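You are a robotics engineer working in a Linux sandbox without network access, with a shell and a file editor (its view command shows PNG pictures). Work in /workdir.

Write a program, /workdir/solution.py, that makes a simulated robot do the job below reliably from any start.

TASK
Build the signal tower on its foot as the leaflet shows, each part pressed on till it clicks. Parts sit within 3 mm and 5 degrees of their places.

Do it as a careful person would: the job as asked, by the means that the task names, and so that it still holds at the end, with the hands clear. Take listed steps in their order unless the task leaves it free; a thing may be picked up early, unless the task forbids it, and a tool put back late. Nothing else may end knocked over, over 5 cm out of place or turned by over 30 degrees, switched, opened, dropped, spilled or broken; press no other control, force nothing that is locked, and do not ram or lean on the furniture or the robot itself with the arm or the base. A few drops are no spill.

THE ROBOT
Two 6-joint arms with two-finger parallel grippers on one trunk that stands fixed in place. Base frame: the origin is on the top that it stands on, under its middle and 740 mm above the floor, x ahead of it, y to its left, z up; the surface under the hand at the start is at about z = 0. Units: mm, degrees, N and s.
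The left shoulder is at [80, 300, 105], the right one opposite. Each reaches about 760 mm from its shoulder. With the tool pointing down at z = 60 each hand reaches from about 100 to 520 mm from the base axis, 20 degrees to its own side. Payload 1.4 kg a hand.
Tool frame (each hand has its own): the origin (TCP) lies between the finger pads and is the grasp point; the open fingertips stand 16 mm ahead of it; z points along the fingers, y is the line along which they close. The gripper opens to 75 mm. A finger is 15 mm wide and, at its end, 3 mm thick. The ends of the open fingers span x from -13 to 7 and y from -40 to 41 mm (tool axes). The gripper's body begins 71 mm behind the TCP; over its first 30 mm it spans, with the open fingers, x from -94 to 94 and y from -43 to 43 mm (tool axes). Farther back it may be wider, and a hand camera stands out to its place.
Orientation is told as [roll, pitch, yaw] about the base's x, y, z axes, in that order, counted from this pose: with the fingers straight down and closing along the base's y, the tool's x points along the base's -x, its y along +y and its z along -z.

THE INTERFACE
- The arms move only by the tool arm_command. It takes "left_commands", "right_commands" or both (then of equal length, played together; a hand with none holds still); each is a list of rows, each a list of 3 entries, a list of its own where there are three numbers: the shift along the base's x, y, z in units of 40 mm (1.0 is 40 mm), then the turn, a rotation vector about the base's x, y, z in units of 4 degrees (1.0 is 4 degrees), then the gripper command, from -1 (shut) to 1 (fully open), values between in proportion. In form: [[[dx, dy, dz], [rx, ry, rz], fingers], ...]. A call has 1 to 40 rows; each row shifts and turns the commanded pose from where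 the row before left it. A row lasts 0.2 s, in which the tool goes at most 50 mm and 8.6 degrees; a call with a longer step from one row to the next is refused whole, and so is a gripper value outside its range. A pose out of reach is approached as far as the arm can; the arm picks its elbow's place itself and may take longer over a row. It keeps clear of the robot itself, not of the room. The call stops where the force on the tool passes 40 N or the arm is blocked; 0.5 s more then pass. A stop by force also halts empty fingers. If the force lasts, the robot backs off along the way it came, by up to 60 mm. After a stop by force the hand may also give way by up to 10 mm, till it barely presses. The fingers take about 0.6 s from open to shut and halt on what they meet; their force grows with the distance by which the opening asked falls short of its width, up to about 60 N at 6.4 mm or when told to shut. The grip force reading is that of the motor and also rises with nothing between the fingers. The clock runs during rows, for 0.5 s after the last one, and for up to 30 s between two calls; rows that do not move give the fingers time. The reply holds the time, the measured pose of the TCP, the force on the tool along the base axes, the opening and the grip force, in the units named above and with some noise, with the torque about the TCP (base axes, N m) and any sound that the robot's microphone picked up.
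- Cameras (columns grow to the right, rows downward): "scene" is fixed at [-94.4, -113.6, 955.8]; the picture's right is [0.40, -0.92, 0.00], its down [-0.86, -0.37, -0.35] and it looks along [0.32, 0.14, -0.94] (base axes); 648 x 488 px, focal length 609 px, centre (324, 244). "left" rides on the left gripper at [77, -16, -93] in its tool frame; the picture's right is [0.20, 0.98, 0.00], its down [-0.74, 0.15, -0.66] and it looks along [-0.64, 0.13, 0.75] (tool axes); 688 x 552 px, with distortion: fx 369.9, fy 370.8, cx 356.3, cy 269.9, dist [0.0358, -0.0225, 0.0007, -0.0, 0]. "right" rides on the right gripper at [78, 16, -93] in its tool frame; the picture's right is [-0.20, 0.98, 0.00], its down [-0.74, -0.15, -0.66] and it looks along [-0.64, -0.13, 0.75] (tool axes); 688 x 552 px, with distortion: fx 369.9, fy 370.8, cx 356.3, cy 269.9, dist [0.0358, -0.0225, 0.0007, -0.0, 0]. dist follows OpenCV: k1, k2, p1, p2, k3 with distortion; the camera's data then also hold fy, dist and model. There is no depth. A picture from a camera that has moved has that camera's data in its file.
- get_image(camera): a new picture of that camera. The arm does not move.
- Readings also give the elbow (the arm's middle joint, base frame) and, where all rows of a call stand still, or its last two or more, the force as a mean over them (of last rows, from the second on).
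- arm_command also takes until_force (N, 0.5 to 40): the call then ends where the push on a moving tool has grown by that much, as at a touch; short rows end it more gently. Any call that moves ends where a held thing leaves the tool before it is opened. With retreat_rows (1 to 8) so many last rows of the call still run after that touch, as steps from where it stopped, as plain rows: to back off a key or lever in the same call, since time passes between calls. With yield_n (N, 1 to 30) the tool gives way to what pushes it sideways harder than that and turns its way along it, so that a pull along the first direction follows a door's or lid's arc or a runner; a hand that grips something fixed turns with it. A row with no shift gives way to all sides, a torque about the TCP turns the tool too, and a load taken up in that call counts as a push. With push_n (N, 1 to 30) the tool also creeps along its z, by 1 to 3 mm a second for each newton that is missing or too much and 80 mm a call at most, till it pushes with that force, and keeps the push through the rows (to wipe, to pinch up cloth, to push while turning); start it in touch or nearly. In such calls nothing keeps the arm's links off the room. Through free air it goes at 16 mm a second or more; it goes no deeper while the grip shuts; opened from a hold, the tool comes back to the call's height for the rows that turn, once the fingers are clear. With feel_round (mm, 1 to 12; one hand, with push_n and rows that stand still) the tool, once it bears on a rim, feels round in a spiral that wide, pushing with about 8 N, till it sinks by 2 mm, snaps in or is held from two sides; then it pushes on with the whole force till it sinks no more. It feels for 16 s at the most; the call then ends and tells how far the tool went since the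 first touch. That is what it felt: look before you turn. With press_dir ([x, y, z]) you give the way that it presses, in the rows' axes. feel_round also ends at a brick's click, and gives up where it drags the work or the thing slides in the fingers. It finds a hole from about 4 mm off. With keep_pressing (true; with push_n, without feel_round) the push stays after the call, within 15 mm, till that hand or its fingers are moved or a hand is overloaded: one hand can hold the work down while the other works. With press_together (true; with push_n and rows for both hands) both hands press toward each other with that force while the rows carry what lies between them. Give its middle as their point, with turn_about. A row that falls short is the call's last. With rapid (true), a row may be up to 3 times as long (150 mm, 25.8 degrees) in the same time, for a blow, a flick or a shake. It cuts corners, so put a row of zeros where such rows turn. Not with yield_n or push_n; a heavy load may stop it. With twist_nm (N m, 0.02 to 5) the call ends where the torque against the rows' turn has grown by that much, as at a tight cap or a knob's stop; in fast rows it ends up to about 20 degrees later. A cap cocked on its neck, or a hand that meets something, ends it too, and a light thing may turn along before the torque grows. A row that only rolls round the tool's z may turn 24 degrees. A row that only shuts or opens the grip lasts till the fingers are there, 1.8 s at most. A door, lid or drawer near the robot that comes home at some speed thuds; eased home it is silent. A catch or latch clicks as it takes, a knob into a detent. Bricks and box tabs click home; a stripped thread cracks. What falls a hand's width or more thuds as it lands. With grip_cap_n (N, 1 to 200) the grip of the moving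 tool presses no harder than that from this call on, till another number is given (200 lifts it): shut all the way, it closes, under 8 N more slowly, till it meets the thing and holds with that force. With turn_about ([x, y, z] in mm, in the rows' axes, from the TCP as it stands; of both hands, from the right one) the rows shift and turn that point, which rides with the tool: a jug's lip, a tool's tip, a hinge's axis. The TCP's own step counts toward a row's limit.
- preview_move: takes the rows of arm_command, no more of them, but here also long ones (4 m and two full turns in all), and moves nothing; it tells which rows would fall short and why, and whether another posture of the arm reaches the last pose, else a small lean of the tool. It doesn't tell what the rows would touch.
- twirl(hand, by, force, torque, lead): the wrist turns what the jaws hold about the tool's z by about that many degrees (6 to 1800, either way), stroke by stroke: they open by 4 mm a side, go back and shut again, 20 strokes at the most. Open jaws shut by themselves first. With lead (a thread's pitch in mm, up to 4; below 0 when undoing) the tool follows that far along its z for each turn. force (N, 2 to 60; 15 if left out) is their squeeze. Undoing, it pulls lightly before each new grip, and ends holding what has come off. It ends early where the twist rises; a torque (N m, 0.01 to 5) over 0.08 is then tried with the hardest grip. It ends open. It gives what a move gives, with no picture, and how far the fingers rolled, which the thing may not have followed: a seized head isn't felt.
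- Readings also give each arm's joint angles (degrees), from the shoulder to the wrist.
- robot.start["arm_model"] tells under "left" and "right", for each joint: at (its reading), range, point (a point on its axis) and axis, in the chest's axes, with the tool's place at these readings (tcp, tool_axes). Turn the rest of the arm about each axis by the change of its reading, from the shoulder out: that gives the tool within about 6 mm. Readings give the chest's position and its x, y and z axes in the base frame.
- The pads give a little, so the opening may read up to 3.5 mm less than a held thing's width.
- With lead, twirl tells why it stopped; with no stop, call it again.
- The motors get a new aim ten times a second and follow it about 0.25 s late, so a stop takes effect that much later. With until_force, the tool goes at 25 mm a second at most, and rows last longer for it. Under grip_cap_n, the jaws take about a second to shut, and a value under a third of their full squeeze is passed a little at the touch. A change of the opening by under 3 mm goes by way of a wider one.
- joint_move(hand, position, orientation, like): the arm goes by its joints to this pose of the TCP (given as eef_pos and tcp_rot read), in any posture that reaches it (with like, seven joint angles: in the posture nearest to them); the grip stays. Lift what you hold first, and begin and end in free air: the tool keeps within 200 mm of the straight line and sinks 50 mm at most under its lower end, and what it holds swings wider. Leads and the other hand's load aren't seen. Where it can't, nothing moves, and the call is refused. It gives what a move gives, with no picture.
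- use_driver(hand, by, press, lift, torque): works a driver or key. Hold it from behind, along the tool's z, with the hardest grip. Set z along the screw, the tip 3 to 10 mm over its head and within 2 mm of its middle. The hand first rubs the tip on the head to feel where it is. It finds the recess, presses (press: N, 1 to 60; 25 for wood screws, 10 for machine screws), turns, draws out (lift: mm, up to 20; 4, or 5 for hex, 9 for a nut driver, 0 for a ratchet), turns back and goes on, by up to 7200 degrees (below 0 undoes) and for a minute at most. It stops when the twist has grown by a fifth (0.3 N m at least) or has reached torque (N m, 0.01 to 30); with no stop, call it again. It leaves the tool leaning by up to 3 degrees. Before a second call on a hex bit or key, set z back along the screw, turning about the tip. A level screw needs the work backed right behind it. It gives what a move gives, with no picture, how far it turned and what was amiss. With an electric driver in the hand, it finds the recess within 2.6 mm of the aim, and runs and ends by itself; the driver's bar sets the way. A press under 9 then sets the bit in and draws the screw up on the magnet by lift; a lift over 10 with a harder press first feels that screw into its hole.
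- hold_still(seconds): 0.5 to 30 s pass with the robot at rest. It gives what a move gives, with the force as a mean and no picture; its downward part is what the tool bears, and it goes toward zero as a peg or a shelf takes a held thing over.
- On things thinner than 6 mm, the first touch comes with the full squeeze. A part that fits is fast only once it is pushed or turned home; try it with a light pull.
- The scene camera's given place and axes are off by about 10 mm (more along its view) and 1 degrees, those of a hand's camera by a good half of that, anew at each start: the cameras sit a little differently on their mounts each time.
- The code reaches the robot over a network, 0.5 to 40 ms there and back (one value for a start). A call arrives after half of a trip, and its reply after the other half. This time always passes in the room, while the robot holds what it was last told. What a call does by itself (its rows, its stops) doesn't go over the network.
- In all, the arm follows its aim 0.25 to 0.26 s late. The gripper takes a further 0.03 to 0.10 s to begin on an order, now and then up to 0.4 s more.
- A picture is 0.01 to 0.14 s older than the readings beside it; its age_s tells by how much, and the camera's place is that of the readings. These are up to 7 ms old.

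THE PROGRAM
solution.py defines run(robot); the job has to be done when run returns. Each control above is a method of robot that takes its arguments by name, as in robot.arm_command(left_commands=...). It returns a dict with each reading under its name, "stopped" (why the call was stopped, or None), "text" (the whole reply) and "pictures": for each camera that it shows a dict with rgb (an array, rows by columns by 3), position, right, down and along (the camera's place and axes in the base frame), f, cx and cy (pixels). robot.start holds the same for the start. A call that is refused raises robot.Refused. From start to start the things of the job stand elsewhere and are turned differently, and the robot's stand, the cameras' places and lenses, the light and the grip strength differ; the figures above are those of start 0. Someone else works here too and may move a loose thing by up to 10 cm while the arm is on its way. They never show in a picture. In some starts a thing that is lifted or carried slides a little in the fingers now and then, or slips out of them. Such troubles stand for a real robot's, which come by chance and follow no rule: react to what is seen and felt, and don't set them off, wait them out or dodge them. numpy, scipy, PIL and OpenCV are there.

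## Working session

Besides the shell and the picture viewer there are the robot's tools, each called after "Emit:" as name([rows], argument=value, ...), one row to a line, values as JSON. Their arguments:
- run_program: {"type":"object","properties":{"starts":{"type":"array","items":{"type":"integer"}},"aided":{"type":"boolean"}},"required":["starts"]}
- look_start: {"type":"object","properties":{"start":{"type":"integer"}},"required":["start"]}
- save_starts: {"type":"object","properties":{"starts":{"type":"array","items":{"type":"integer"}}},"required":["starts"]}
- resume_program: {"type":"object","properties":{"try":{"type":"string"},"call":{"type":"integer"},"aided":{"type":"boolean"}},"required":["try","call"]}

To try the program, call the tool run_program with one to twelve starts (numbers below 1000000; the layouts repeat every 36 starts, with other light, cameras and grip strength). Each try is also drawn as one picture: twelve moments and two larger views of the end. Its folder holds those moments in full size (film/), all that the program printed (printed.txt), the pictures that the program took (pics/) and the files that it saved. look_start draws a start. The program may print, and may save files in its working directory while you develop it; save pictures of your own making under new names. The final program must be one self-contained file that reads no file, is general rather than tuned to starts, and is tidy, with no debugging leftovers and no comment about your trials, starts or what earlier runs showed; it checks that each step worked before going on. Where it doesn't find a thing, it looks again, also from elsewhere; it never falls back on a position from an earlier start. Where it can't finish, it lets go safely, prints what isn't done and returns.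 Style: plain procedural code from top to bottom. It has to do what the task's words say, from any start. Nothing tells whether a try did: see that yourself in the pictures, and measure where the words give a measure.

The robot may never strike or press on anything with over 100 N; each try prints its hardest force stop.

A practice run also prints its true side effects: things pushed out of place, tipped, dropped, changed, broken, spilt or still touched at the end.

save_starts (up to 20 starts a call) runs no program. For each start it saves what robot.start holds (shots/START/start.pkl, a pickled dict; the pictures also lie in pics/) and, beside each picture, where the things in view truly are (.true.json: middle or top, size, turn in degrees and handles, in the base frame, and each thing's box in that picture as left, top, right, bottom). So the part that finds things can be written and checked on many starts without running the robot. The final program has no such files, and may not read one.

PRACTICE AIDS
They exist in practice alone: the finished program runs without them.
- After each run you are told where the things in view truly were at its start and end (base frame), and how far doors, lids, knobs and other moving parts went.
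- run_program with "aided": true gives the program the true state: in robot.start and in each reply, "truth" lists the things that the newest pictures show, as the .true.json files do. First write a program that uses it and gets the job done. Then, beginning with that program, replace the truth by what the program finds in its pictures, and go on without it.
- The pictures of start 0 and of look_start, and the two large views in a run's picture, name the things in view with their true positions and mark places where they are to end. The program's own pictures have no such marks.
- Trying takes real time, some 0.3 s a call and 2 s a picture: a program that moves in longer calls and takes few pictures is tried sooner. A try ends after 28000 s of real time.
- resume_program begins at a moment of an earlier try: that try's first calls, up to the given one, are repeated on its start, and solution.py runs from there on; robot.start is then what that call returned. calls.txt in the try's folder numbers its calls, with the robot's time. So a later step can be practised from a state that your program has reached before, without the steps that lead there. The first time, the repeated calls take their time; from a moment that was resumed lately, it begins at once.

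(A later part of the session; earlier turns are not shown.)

```bash
cd /workdir && cat src/c_fit.py src/d_find.py; cat dev/wrap.py; cat dev/t60.py; cat dev/r23.py dev/r24.py
```

```text
# ---------------------------------------------------------------- fitting shapes to pictures

def view_of(picture):
    """A picture with its camera, ready for measuring."""
    u, _, vt = np.linalg.svd(np.array([picture['right'], picture['down'], picture['along']], float))
    image = cv2.GaussianBlur(np.log(picture['rgb'].astype(np.float32) + 25), (0, 0), 0.8)
    return dict(image=image, mask=np.zeros(image.shape[:2], np.float32),
                p=np.array(picture['position'], float), R=u @ vt,
                f=np.array([picture['f'], picture.get('fy', picture['f'])]),
                c=np.array([picture['cx'], picture['cy']]) - 0.5,
                dist=np.array(picture.get('dist', np.zeros(5)), float))


def project(view, P):
    Q = (P - view['p']) @ view['R'].T
    x, y = Q[..., 0] / np.maximum(Q[..., 2], 5), Q[..., 1] / np.maximum(Q[..., 2], 5)
    k1, k2, p1, p2, k3 = view['dist']
    r2 = np.minimum(x * x + y * y, 2)
    k = 1 + r2 * (k1 + r2 * (k2 + r2 * k3))
    bent = [x * k + 2 * p1 * x * y + p2 * (r2 + 2 * x * x), y * k + p1 * (r2 + 2 * y * y) + 2 * p2 * x * y]
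    return np.stack(bent, -1) * view['f'] + view['c']


def sample(image, uv, outside=None):
    """The image's values at any array of pixel positions."""
    flat = uv.reshape(-1, 2).astype(np.float32)
    grid = np.vstack([flat, np.zeros((-len(flat) % 1024, 2), np.float32)]).reshape(-1, 1024, 2)
    border = cv2.BORDER_REPLICATE if outside is None else cv2.BORDER_CONSTANT
    out = cv2.remap(image, grid, None, cv2.INTER_LINEAR, borderMode=border, borderValue=outside or 0)
    return out.reshape(-1, *image.shape[2:])[:len(flat)].reshape(*uv.shape[:-1], *image.shape[2:])


def in_sight(view, uv):
    return sample(view['mask'], uv, outside=1) < 0.01


def masked(view, P):
    """The view with the hull of these points blanked out."""
    mask = view['mask'].copy()
    cv2.fillConvexPoly(mask, cv2.convexHull(project(view, P).astype(np.int32)), 1)
    return dict(view, mask=mask)


def circle(r, z, step=2.0, x=0, y=0):
    """Points (x, y, z) and tangents along a level circle."""
    t = np.linspace(0, 2 * np.pi, max(int(2 * np.pi * r / step), 8), endpoint=False)
    return np.c_[x + r * np.cos(t), y + r * np.sin(t), 0 * t + z, -np.sin(t), np.cos(t), 0 * t]


def line(a, b, step=2.0):
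    d = np.subtract(b, a)
    count = max(int(norm(d) / step), 1)
    return np.c_[a + np.outer((np.arange(count) + 0.5) / count, d), np.tile(unit(d), (count, 1))]


def polygon(corners, step):
    return np.vstack([line(corners[i - 1], corners[i], step) for i in range(len(corners))])


def tower_shape(count, levels=4):
    """The top levels of a tower of so many parts, with its origin on the next seat."""
    names = (['foot'] + ORDER[:count])[-levels:]
    shape = dict(solids=[], rings=[])
    z = -sum(kind_of(name)['rise'] for name in names)
    for name in names:
        kind, shown = kind_of(name), None if name == names[-1] else 1
        shape['solids'] += [(r, low + z, high + z) for r, low, high in kind['solids'][:shown]]
        shape['rings'] += [(r, height + z) for r, height in kind['rings'][:shown]]
        if name == 'foot':
            corners = np.array([(1, 1), (-1, 1), (-1, -1), (1, -1)])
            screws = [circle(4.45, z + 6.2, 1.5, *(32.5 * corner)) for corner in corners]
            plate = polygon(np.c_[39.7 * corners, np.full(4, z + 5.8)], 4)
            label = polygon(np.c_[corners * [4.6, 20.4] - [28.3, 0], np.full(4, z + 6)], 3)
            shape['marks'] = np.vstack(screws + [plate, label])
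        z += kind['rise']
    return shape


def with_dome(E, eye, step, radius, height, middle):
    """Edge points with the skyline of a flattened ball on top of them, less those that the ball hides."""
    scale, rim = np.array([radius, radius, height]), E[:, 2].max()
    e = (eye - middle * UP) / scale
    skyline = circle(np.sqrt(1 - 1 / (e @ e)), 1 / norm(e), step / radius).reshape(-1, 2, 3)
    skyline = skyline @ between(UP, unit(e)).T * scale
    skyline = np.c_[skyline[:, 0] + middle * UP, unit(skyline[:, 1])]
    shown = (E[:, 2] < rim) | (E[:, :2] @ eye[:2] > 0) | ((E[:, :3] - middle * UP) / scale @ e > 1)
    return np.vstack([E[shown], skyline[skyline[:, 2] > rim]])


def outline(shape, eye, step):
    """Points and tangents of the edges of a shape that show from eye (in the shape's own frame)."""
    lines = [circle(r, z, step) for r, z in shape['rings']] + [shape.get('marks', np.zeros((0, 6)))]
    for r, low, high in shape['solids']:
        half = np.arccos(r / max(norm(eye[:2]), r))
        for t in np.arctan2(eye[1], eye[0]) + np.array([-half, half]):
            x, y = r * np.cos(t), r * np.sin(t)
            lines.append(line((x, y, low + 0.5), (x, y, high - 0.5), step))
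    E = np.vstack(lines)
    if 'dome' in shape:
        E = with_dome(E, eye, step, *shape['dome'])
    P, ray = E[:, :3], eye - E[:, :3] + 1e-6
    a, b = norm(ray[:, :2]) ** 2, (ray[:, :2] * P[:, :2]).sum(1)
    shown = np.ones(len(E), bool)
    for r, low, high in shape['solids']:
        root = np.sqrt(np.maximum(b * b - a * (norm(P[:, :2]) ** 2 - (r - 0.3) ** 2), 0))
        ends = (np.array([[low + 0.1], [high - 0.3]]) - P[:, 2]) / ray[:, 2]
        enter = np.maximum(np.maximum((-b - root) / a, ends.min(0)), 1e-3)
        shown &= np.minimum((root - b) / a, ends.max(0)) < enter + 1e-3
    return E[shown]


def edge_pixels(view, E):
    """Where these edge points are in the picture, and the normals of the edges there."""
    uv = project(view, E[:, :3])
    along = unit(project(view, E[:, :3] + 0.2 * E[:, 3:]) - uv)
    return uv, along[:, ::-1] * [1, -1]


def placed(view, shape, p, R, step=2.0):
    """The edge points of a shape at a pose that are in sight: in space, in pixels, and their normals."""
    E = outline(shape, (view['p'] - p) @ R, step)
    E = np.c_[E[:, :3] @ R.T + p, E[:, 3:] @ R.T]
    uv, normal = edge_pixels(view, E)
    keep = in_sight(view, uv)
    return E[keep, :3], uv[keep], normal[keep]


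def nearest_edges(view, uv, normal, reach):
    """For each pixel, how far along its normal the best edge lies, and how strong that is."""
    offsets = np.arange(-reach - 1.5, reach + 1.6, 0.5)
    across = uv[:, None] + normal[:, None] * offsets[:, None]
    along = normal[:, None, ::-1] * [1, -1]
    profile = sum(sample(view['image'], across + s * along) for s in (-1.5, 0, 1.5)) / 3
    slope, offsets = norm(profile[:, 2:] - profile[:, :-2]), offsets[2:-2]
    before, here, after = slope[:, :-2], slope[:, 1:-1], slope[:, 2:]
    worth = np.sqrt(here) * ((here >= after) & (here > before)) * np.exp(-0.5 * (offsets / (0.6 * reach + 0.5)) ** 2)
    best = np.arange(len(uv)), worth.argmax(1)
    curve = np.minimum(before[best] - 2 * here[best] + after[best], -1e-6)
    offset = offsets[best[1]] + 0.25 * np.clip((before[best] - after[best]) / curve, -1, 1)
    return offset, here[best] * (worth[best] > 0)


def refine(view, shape, p, R, guess, spread, step=2.0):
    """Draws a shape onto the picture's edges; spread tells how far each number of the pose may be from the guess."""
    stiffness = 1 / np.array(spread, float) ** 2
    for reach in (2.5, 2, 1.5, 1.5, 1.5):
        P, uv, normal = placed(view, shape, p, R, step)
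        if len(P) < 20:
            return dict(p=p, R=R, share=0, score=0)
        offset, strength = nearest_edges(view, uv, normal, reach)
        moves = np.array([0 * P + e for e in np.eye(3)] + [np.cross(e, P - p) * np.pi / 180 for e in R.T])
        J = ((project(view, P + 0.1 * moves) - uv) * normal).sum(2).T * 10
        back, x = np.r_[guess[0] - p, turn_of(R.T @ guess[1])], np.zeros(6)
        for _ in range(6):
            weight = 0.5 * np.clip(strength / 0.1, 0, 1) ** 2 / (1 + ((offset - J @ x) / (0.5 * reach)) ** 2) ** 2
            x = np.linalg.solve(J.T @ (J * weight[:, None]) + np.diag(stiffness),
                                J.T @ (weight * offset) + stiffness * back)
        p, R = p + x[:3], R @ turn(x[3:])
    miss = np.abs(offset - J @ x)
    votes = np.sqrt(np.minimum(strength / 0.25, 1)) / (1 + (miss / 0.75) ** 2)
    return dict(p=p, R=R, share=np.mean((miss < 0.9) & (strength > 0.025)),
                score=(votes.sum() - 0.3 * stiffness @ (back - x) ** 2) / np.sqrt(len(P)))


def edge_scores(view, image, uv, normal, reach):
    """From -1 to 1: how well the picture's edges run across these normals."""
    along = normal[..., ::-1] * [1, -1]
    good, bad = (norm(sample(image, uv + reach * d) - sample(image, uv - reach * d)) for d in (normal, along))
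    return (good - bad) / (good + bad + 0.06) * in_sight(view, uv)


def rough_places(view, shape, p, R, span, depth):
    """The few places within span sideways and depth along its axis where a shape suits the picture best."""
    P, _, normal = placed(view, shape, p, R, 3.0)
    if len(P) < 15:
        return []
    pitch = max(2, span / 60)
    steps = np.arange(-span, span + 0.1, pitch)
    shifts = np.array([(x, y, z) for z in np.linspace(-depth, depth, 1 + 2 * int(np.ceil(depth / 9)))
                       for x in steps for y in steps if x * x + y * y <= span * span]) @ R.T
    pixels = pitch * view['f'][0] / norm(p - view['p'])
    image = cv2.GaussianBlur(view['image'], (0, 0), max(0.35 * pixels, 0.3))
    scores = edge_scores(view, image, project(view, P + shifts[:, None]), normal, max(pixels / 2, 1)).mean(1)
    places = []
    while len(places) < 5 and scores.max() > -1:
        places.append(p + shifts[scores.argmax()])
        scores[norm(np.cross(p + shifts - places[-1], unit(places[-1] - view['p']))) < 3 * pitch] = -1
    return places


def edge_windows(view):
    """For eight directions and each pixel, the window round it of how much an edge runs across that direction."""
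    gx, gy = cv2.Sobel(view['image'], -1, 1, 0, ksize=1), cv2.Sobel(view['image'], -1, 0, 1, ksize=1)
    xx, xy, yy = ((a * b) @ np.ones(3, np.float32) for a, b in ((gx, gx), (gx, gy), (gy, gy)))
    maps = []
    for t in np.arange(8) * np.pi / 4:
        bias = (xx - yy) / 2 * float(np.cos(t)) + xy * float(np.sin(t))
        slope = np.sqrt(np.abs((xx + yy) / 2 + bias)) - np.sqrt(np.abs((xx + yy) / 2 - bias))
        ridge = np.sqrt(np.clip((slope - cv2.GaussianBlur(np.maximum(slope, 0), (0, 0), 2)) / 0.15, 0, 1))
        maps.append(np.pad(cv2.GaussianBlur(ridge, (0, 0), 0.8) * (1 - view['mask']), WINDOW))
    return np.lib.stride_tricks.sliding_window_view(np.array(maps), (2 * WINDOW + 1,) * 2, axis=(1, 2))


def close_poses(view, windows, shape, p, R, depth, tilt):
    """Tries a shape at all distances, tilts and small shifts near a pose: the best (score, p, R) of each distance."""
    P, _, normal = placed(view, shape, p, R, 3.0)
    if len(P) < 15:
        return []
    direction = np.round(np.arctan2(normal[:, 1], normal[:, 0]) * 8 / np.pi).astype(int) % 8
    steps, middle = np.linspace(-tilt, tilt, 7), P.mean(0)
    spins = max(tilt, 2) * np.array([-0.67, 0, 0.67]) if 'marks' in shape else [0]
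    turns = turn([R @ (a, b, c) for a in steps for b in steps for c in spins if np.hypot(a, b) < 1.1 * tilt])
    poses = []
    for far in np.linspace(-depth, depth, 11):
        centre = middle + far * unit(middle - view['p'])
        uv = project(view, centre + (P - middle) @ turns.transpose(0, 2, 1))
        uv = np.clip(uv.round(), 0, np.subtract(view['mask'].shape[::-1], 1)).astype(int)
        scores = np.array([windows[direction, v, u].sum(0) for u, v in uv.transpose(0, 2, 1)])
        k, v, u = np.unravel_index(scores.argmax(), scores.shape)
        ray = unit(centre - view['p'])
        moves = unit(view['R'][:2] - np.outer(view['R'][:2] @ ray, ray))
        shift = np.linalg.solve((project(view, centre + moves) - project(view, centre)).T, [u - WINDOW, v - WINDOW])
        poses.append((scores.max() / np.sqrt(len(P)), centre + shift @ moves + turns[k] @ (p - middle), turns[k] @ R))
    return poses


def locate(view, shape, p, R, span, tilt):
    """The best fit of a shape that lies within span (mm) and tilt (degrees) of a guessed pose."""
    windows, depth = edge_windows(view), min(span, 18)
    places = rough_places(view, shape, p, R, span, depth) if span > 6 else []
    poses = sum((close_poses(view, windows, shape, place, R, depth, tilt) for place in places + [p]), [])
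    fits = [refine(view, shape, *start[1:], (p, R), [span / 4] * 3 + [tilt / 4] * 2 + [2])
            for start in sorted(poses, key=lambda start: -start[0])[:5]]
    return max(fits, key=lambda fit: fit['score'], default=dict(p=p, R=R, share=0, score=0))


# ---------------------------------------------------------------- finding the things

USUAL_EDGES = dict(base=0.65, lamp=0.48, lens=0.6, buzzer=0.45, cap=0.72)   # of a part in full view
HUES = dict(red=(2, -1, -1), yellow=(1.3, 0.7, -2), green=(-1.6, 1.9, -0.3))


def ring_maps(view, xs, ys):
    """For each kind, how well its main edges fit at each place of a grid on the table."""
    step = xs[1] - xs[0]
    dx, dy = np.meshgrid(*[np.arange(-16, 17) * step] * 2, indexing='ij')
    angle, maps = 2 * np.arctan2(dy, dx), {}

    def ring(r, z):
        if (r, z) not in maps:
            uv = project(view, np.stack(np.meshgrid(xs, ys, z, indexing='ij'), -1)[:, :, 0])
            gx, gy = np.gradient(cv2.GaussianBlur(sample(view['image'], uv), (0, 0), 0.6), axis=(0, 1))
            scale = in_sight(view, uv) / ((gx * gx + gy * gy).sum(2) + 0.03 ** 2)
            kernel = np.exp(-0.5 * ((np.hypot(dx, dy) - r) / 1.5) ** 2)
            fields = (gx * gx - gy * gy).sum(2) * scale, (2 * gx * gy).sum(2) * scale
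            maps[r, z] = sum(cv2.filter2D(field, -1, kernel * wave(angle) / kernel.sum())
                             for field, wave in zip(fields, (np.cos, np.sin)))
        return maps[r, z]

    return {kind: (ring(25, 0) + ring(25, KINDS[kind]['solids'][0][2]) + ring(20, top)) / 3
            for kind, top in (('base', 27), ('lamp', 15), ('lens', 35), ('cap', 15))}


def above(value, limit, width):
    """A soft test of value > limit, from 0 to 1."""
    return np.clip(0.5 + (value - limit) / (2 * width), 0, 1)


def judge(view, kind, p, sure=False):
    """How well the colours suit each part of this kind standing at p (sure: it is of this kind): name -> 0 to 1."""
    eye, top, height = view['p'] - p, KINDS[kind]['solids'][0][2], KINDS[kind]['height']

    def colours(*rings, near_side=False):
        P = np.vstack([circle(r, z)[:, :3] for r, z in rings])
        if near_side:
            P = P[unit(P[:, :2]) @ unit(eye[:2]) > 0.2]
        uv = project(view, P + p)
        return sample(view['image'], uv)[in_sight(view, uv)]

    table = colours((35, 0), (41, 0), near_side=True)
    skin = np.vstack([colours((22.5, top), (18, top + 4)), colours((25, top / 3), (25, top / 1.5), near_side=True)])
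    middle, band = colours((3, height - 1)), colours((10, height - 1))
    if min(len(table), len(skin), len(middle), len(band)) < 5:
        return {}
    table, skin, middle, band = (c - np.median(table, 0) for c in (table, skin, middle, band))
    light, middle_light, band_light = (np.median(c.mean(1)) for c in (skin, middle, band))
    if kind == 'base':
        return {'black base': above(-light, 0.3, 0.1) * above(0.25, np.ptp(np.median(skin, 0)), 0.08)
                * above(band_light - light, 0.2, 0.1)}
    if kind in ('buzzer', 'cap'):
        red, _, blue = np.median(band, 0)
        grey = above(0.16, np.ptp(np.median(band, 0)), 0.05) * above(0.14, np.median(np.abs(table)), 0.05)
        white = above(band_light + 2 * (red - blue), 0.11, 0.05)
        if kind == 'cap':
            return {'white cap': grey * white}
        return {'grey buzzer': grey * (1 - white) * above(0.03, light, 0.04) * above(band_light, -0.25, 0.08)}
    tint = np.median(skin[np.argsort(np.ptp(skin, axis=1))[-len(skin) // 3:]], 0)
    vivid = np.ptp(tint)
    filled = above(np.ptp(np.median(middle, 0)) / (vivid + 0.05), 0.45, 0.15) * above(middle_light - light, -0.1, 0.1)
    hue = max(HUES, key=lambda colour: unit(np.array(HUES[colour])) @ tint)
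    if kind == 'lamp':
        return {hue + ' lamp': max(sure, filled) * above(np.ptp(np.median(skin, 0)), 0.2, 0.08)}
    hollow = max(sure, (1 - filled) * above(-middle_light, 0.2, 0.1))
    glare = 0.8 * above(light, 0, 0.1) * above(0.2, vivid, 0.05)        # hides the colour of a lens
    return {colour + ' lens': hollow * max(glare, (colour == hue) * above(vivid, 0.12, 0.08)) for colour in HUES}


def find_parts(view, low, high):
    """The upright parts that a view shows between two corners of the table: name -> (score, place)."""
    xs, ys = np.arange(low[0], high[0], 2.0), np.arange(low[1], high[1], 2.0)
    grid = np.stack(np.meshgrid(xs, ys, 0, indexing='ij'), -1)[:, :, 0]
    maps = ring_maps(view, xs, ys)
    maps['buzzer'] = maps['base']
    peaks, readings, found = np.max(list(maps.values()), 0), [], {}
    for _ in range(16):
        if peaks.max() < 0.3:
            break
        distance = norm(grid - grid.reshape(-1, 3)[peaks.argmax()])
        peaks[distance < 48] = 0
        for kind, scores in maps.items():
            p = grid[distance < 30][scores[distance < 30].argmax()]
            p = refine(view, KINDS[kind], p, np.eye(3), (p, np.eye(3)), (10, 10, 1, 0.3, 0.3, 1), 3.0)['p']
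            uv, normal = edge_pixels(view, outline(KINDS[kind], view['p'] - p, 2.0) + np.r_[p, 0, 0, 0])
            reach = max(1, 0.7 * view['f'][0] / norm(p - view['p']))
            edges = edge_scores(view, view['image'], uv, normal, reach).mean() / USUAL_EDGES[kind]
            readings += [(suits * edges, name, p * [1, 1, 0]) for name, suits in judge(view, kind, p).items()]
    for score, name, p in sorted(readings, key=lambda reading: -reading[0]):
        if score > 0.55 and name not in found and all(norm(p - other) > 48 for _, other in found.values()):
            found[name] = score, p
    return found


def board_corners(board):
    """The corners of a leaflet's face; board is the middle of its front edge (x, y) and its yaw."""
    depth, half, height = BOARD
    face = np.array([(0, -half, 0), (0, half, 0), (depth, half, height), (depth, -half, height)])
    return face @ turn(board[2] * UP).T + [board[0], board[1], 0]


def find_board(view, y_low, y_high):
    """The best fit of a standing leaflet, by its edges and its warm paper: (score, board)."""
    shifts = np.array([(x, y, 0) for x in range(310, 560, 4) for y in range(y_low, y_high, 8)])
    best = (0, None)
    for yaw in range(-9, 10, 2):
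        corners = board_corners((0, 0, yaw))
        E = polygon(corners, 24)
        inward = np.cross(unit(np.cross(corners[1] - corners[0], corners[3] - corners[0])), E[:, 3:])
        inner, outer = (project(view, E[:, :3] + s * inward + shifts[:, None]) for s in (6, -6))
        step = sample(view['image'], inner) - sample(view['image'], outer)
        votes = np.clip((step[..., 0] - step[..., 2]) / 0.08, -1, 1) + np.clip(step.mean(2) / 0.15, -0.3, 0.5)
        scores = (votes * in_sight(view, inner) * in_sight(view, outer)).mean(1)
        if scores.max() > best[0]:
            best = scores.max(), (*shifts[scores.argmax(), :2], yaw)
    return best


def without_robot(view, hands):
    """The view with the robot's fixed parts and these arms blanked out."""
    for x, y in [(0, 0)] + [arm_base(hand) for hand in HANDS]:
        view = masked(view, np.vstack([circle(36, z, 8, x, y)[:, :3] for z in (0, 90)]))
    for hand in hands:
        centres, radii = body(hand, joint_angles(hand)[None], S['reply'][hand + '_finger_gap'])
        for p, r in zip(centres[0], radii):
            depth = (p - view['p']) @ view['R'][2]
            if depth > 2 * r:
                cv2.circle(view['mask'], project(view, p).astype(int).tolist(), int(0.6 * r * view['f'][0] / depth), 1, -1)
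    return view




# ======================= development wrapper
import pickle, time, traceback
_D = dict(calls=0, pics=0, looks=[], cps={})
_f = lambda a, n=1: str(np.round(np.asarray(a, float), n).tolist()).replace(', ', ',')
def _log(*a):
    with open('log.txt', 'a') as o: print(f"[{_D['calls']}]", *a, file=o)
def _snap(): return pickle.dumps({k: v for k, v in S.items() if k not in ('robot', 'reply')})
class _Spy:
    def __init__(s, r): s.r = r; s.start = r.start; s.Refused = r.Refused
    def __getattr__(s, n):
        def call(**k):
            out = getattr(s.r, n)(**k); _D['calls'] += 1
            if n == 'get_image':
                _D['pics'] += 1
                _D['looks'].append(dict(call=_D['calls'], cam=k['camera'], S=_snap(), pic={a: b for a, b in out['pictures'][k['camera']].items() if a != 'rgb'},
                    jpg=cv2.imencode('.png', out['pictures'][k['camera']]['rgb'])[1], truth=out.get('truth'), reply={a: b for a, b in S['reply'].items() if a not in ('pictures', 'truth', 'arm_model')}))
                with open('looks.pkl', 'ab') as o: pickle.dump(_D['looks'].pop(), o)
                t = [(x['name'][:9], x['centre'], x['foot_top_z'][0], x['tilt']) for x in out.get('truth') or [] if 'foot' in S and 'tilt' in x and norm(np.array(x['centre'][:2]) - S['foot'][:2]) < 45 and k['camera'] != 'scene']
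                _log('   pic', k['camera'], *sorted(t, key=lambda x: x[2])[-2:])
            elif n == 'arm_command':
                h = 'left' if 'left_commands' in k else 'right'
                extra = [l[:200] for l in out['text'].split('\n') if not l.startswith(('left_', 'right_', 'chest', 'time_s')) and 'joints allow' not in l]
                _log('   mv', h[0], len(k[h + '_commands']), _f(40 * np.sum([r[0] for r in k[h + '_commands']], 0)), '>', _f(out[h + '_eef_pos']), _f(out[h + '_tcp_rot']), 'F', _f(out[h + '_force']), 'g', out[h + '_finger_gap'], *extra)
                if extra and not extra == ['heard: snap']: print(f"[{_D['calls']}]", *extra)
            return out
        return call
def _trace(name, after=None, before=None):
    if name not in globals(): return
    fn = globals()[name]
    def w(*a, **k):
        if before: before(*a, **k)
        out = fn(*a, **k)
        if after: after(out, *a, **k)
        return out
    globals()[name] = w
def _cp():
    _D['cps'][_D['calls']] = _snap(); pickle.dump(_D['cps'], open('cps.pkl', 'wb'))
def _rel(h):
    if not S['held']: return ''
    p, R = pose(h)
    return 'off ' + _f(p + R @ S['held']['p'] - S['foot'] - seat_height(S['built']) * UP) + ' tilt ' + _f(np.degrees((R @ S['held']['R'][:, 2])[:2]))
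_err = lambda h: f"err {_f(S['error'][h][0])} bend {_f(turn_of(S['error'][h][1]))}"
_trace('locate', lambda o, v, sh, p, R, *a: _log('  locate', a, 'share %.2f %.1f' % (o['share'], o['score']), 'd', _f(o['p'] - p), 'tilt', _f(np.degrees((o['R'][:, 2] - R[:, 2])[:2]))))
_trace('see_part', lambda o, h, v, n, s: _log('  see_part', n, _f(o), _err(h)))
_trace('see_held', lambda o, h, *a: _log('  held', _f(S['held']['p']), _f(np.degrees(S['held']['R'][:2, 2]))))
_trace('see_tower', lambda o, h, *a: _log('  tower', _err(h), _rel(h)))
_trace('fit_fingers', lambda o, h, p: _log('  calib', h, '%.2f' % o[0], _f(o[1]['p'])))
_trace('note', lambda o, f: _log('  note', *[f'{n}:{s:.2f}{_f(p[:2], 0)}' for n, (s, p) in f.items()]))
for _n in ('survey', 'search', 'pick', 'mount', 'press', 'grasp', 'see_top', 'back_off', 'put_down', 'park', 'travel', 'refasten', 'push', 'reseat', 'recover', 'fasten', 'lay_up', 'stand_up'):
    _trace(_n, before=lambda *a, _n=_n: (_log(_n.upper(), *[_f(x) if isinstance(x, (np.ndarray, float)) else x for x in a if not isinstance(x, dict) and np.ndim(x) < 2]), _cp()))
_trace('next_step', before=lambda: (_cp(), _log('STEP built', S['built'], 'snaps', clicks(), 'pops', S['sounds'].count('pop'))))
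_run = run
_print = print
def print(*a, **k):
    _print(*a, **k)
    if 'file' not in k: _log('PRINT', *a)
def run(robot):
    t = time.time()
    try:
        if RESUME:
            S.update(pickle.loads(RESUME)); _D['calls'] = RESUME_CALL
            S.setdefault('surveyed', RESUME_CALL > 12); S.setdefault('to repair', []); S.setdefault('foot yaw', 0); S.setdefault('sounds', ['pop'] * S.get('pops', 0) + ['snap'] * S.get('snaps', 0))
            S['robot'] = _Spy(robot); S['reply'] = robot.start
            if 'left_eef_pos' not in robot.start: S['reply'] = robot.hold_still(seconds=0.5)
            exec(RESUME_CODE, globals())
        else:
            _run(_Spy(robot))
    finally:
        _print('END built', S.get('built'), 'snaps', S.get('sounds',[]).count('snap'), 'pops', S.get('sounds',[]).count('pop'), 'calls', _D['calls'], 'pics', _D['pics'], 'real %.0f' % (time.time() - t), 'cpu %.0f' % time.process_time())
import sys,re,json,glob,numpy as np
rows=[]
for r in sorted(glob.glob(f'runs/{sys.argv[1]}_*')):
    on=False
    for l in open(r+'/log.txt'):
        if 'STEP built' in l: b=int(l.split()[3])
        if 'tower err' in l: ez=json.loads(l.split()[3])[2]
        m=re.match(r'\[\d+\] PRESS (\w+) (\S+)',l)
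        if m: on=True;hand=m[1];top=json.loads(m[2]);n=None;heard='';k=None;call=l.split()[0];continue
        if on and 'PUSH' in l: n=0
        elif on and ' mv ' in l:
            m=re.search(r'> (\S+) (\S+) F (\S+) g \S+(.*)',l);p,a,f=(json.loads(m[i]) for i in (1,2,3))
            if n is not None: n+=1
            if 'snap' in m[4] and k is None: k=n or 0;fz=f[2];pitch=a[1];yaw=a[2]
            if 'pop' in m[4]: heard+=f' pop@{n or 0}'*m[4].count('pop')
        elif on and re.search('STEP|BACK|PARK|TRAVEL',l): on=False;rows.append((r[-3:],call,hand[0],b,k,round(pitch) if k is not None else None,heard))
for b in range(1,10):
    for h in 'lr':
        print(b,h,' '.join(f"{x[4]}/{-x[5] if x[5] else ''}{'!'*x[6].count('pop')}" for x in rows if x[3]==b and x[2]==h))
def steps(n):
    for _ in range(n):
        if not not_done(): break
        try: next_step()
        except RuntimeError as t: print(t); back_off()
steps(4)
def T(tag):
    t=S['robot'].r.get_image(camera='left')
    _print(tag,[(x['name'][:9],x['centre'],x['foot_top_z'],x['tilt']) for x in t['truth'] if 'tilt' in x and norm(np.array(x['centre'][:2])-S['foot'][:2])<45 and 'red' in x['name']])
S['grip']['left']=0
T('before')
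for g in (46,53,66):
    fingers('left',g);T(str(g)+' '+str(S['reply']['left_finger_gap'])+' '+str(S['reply']['left_eef_pos']))
```

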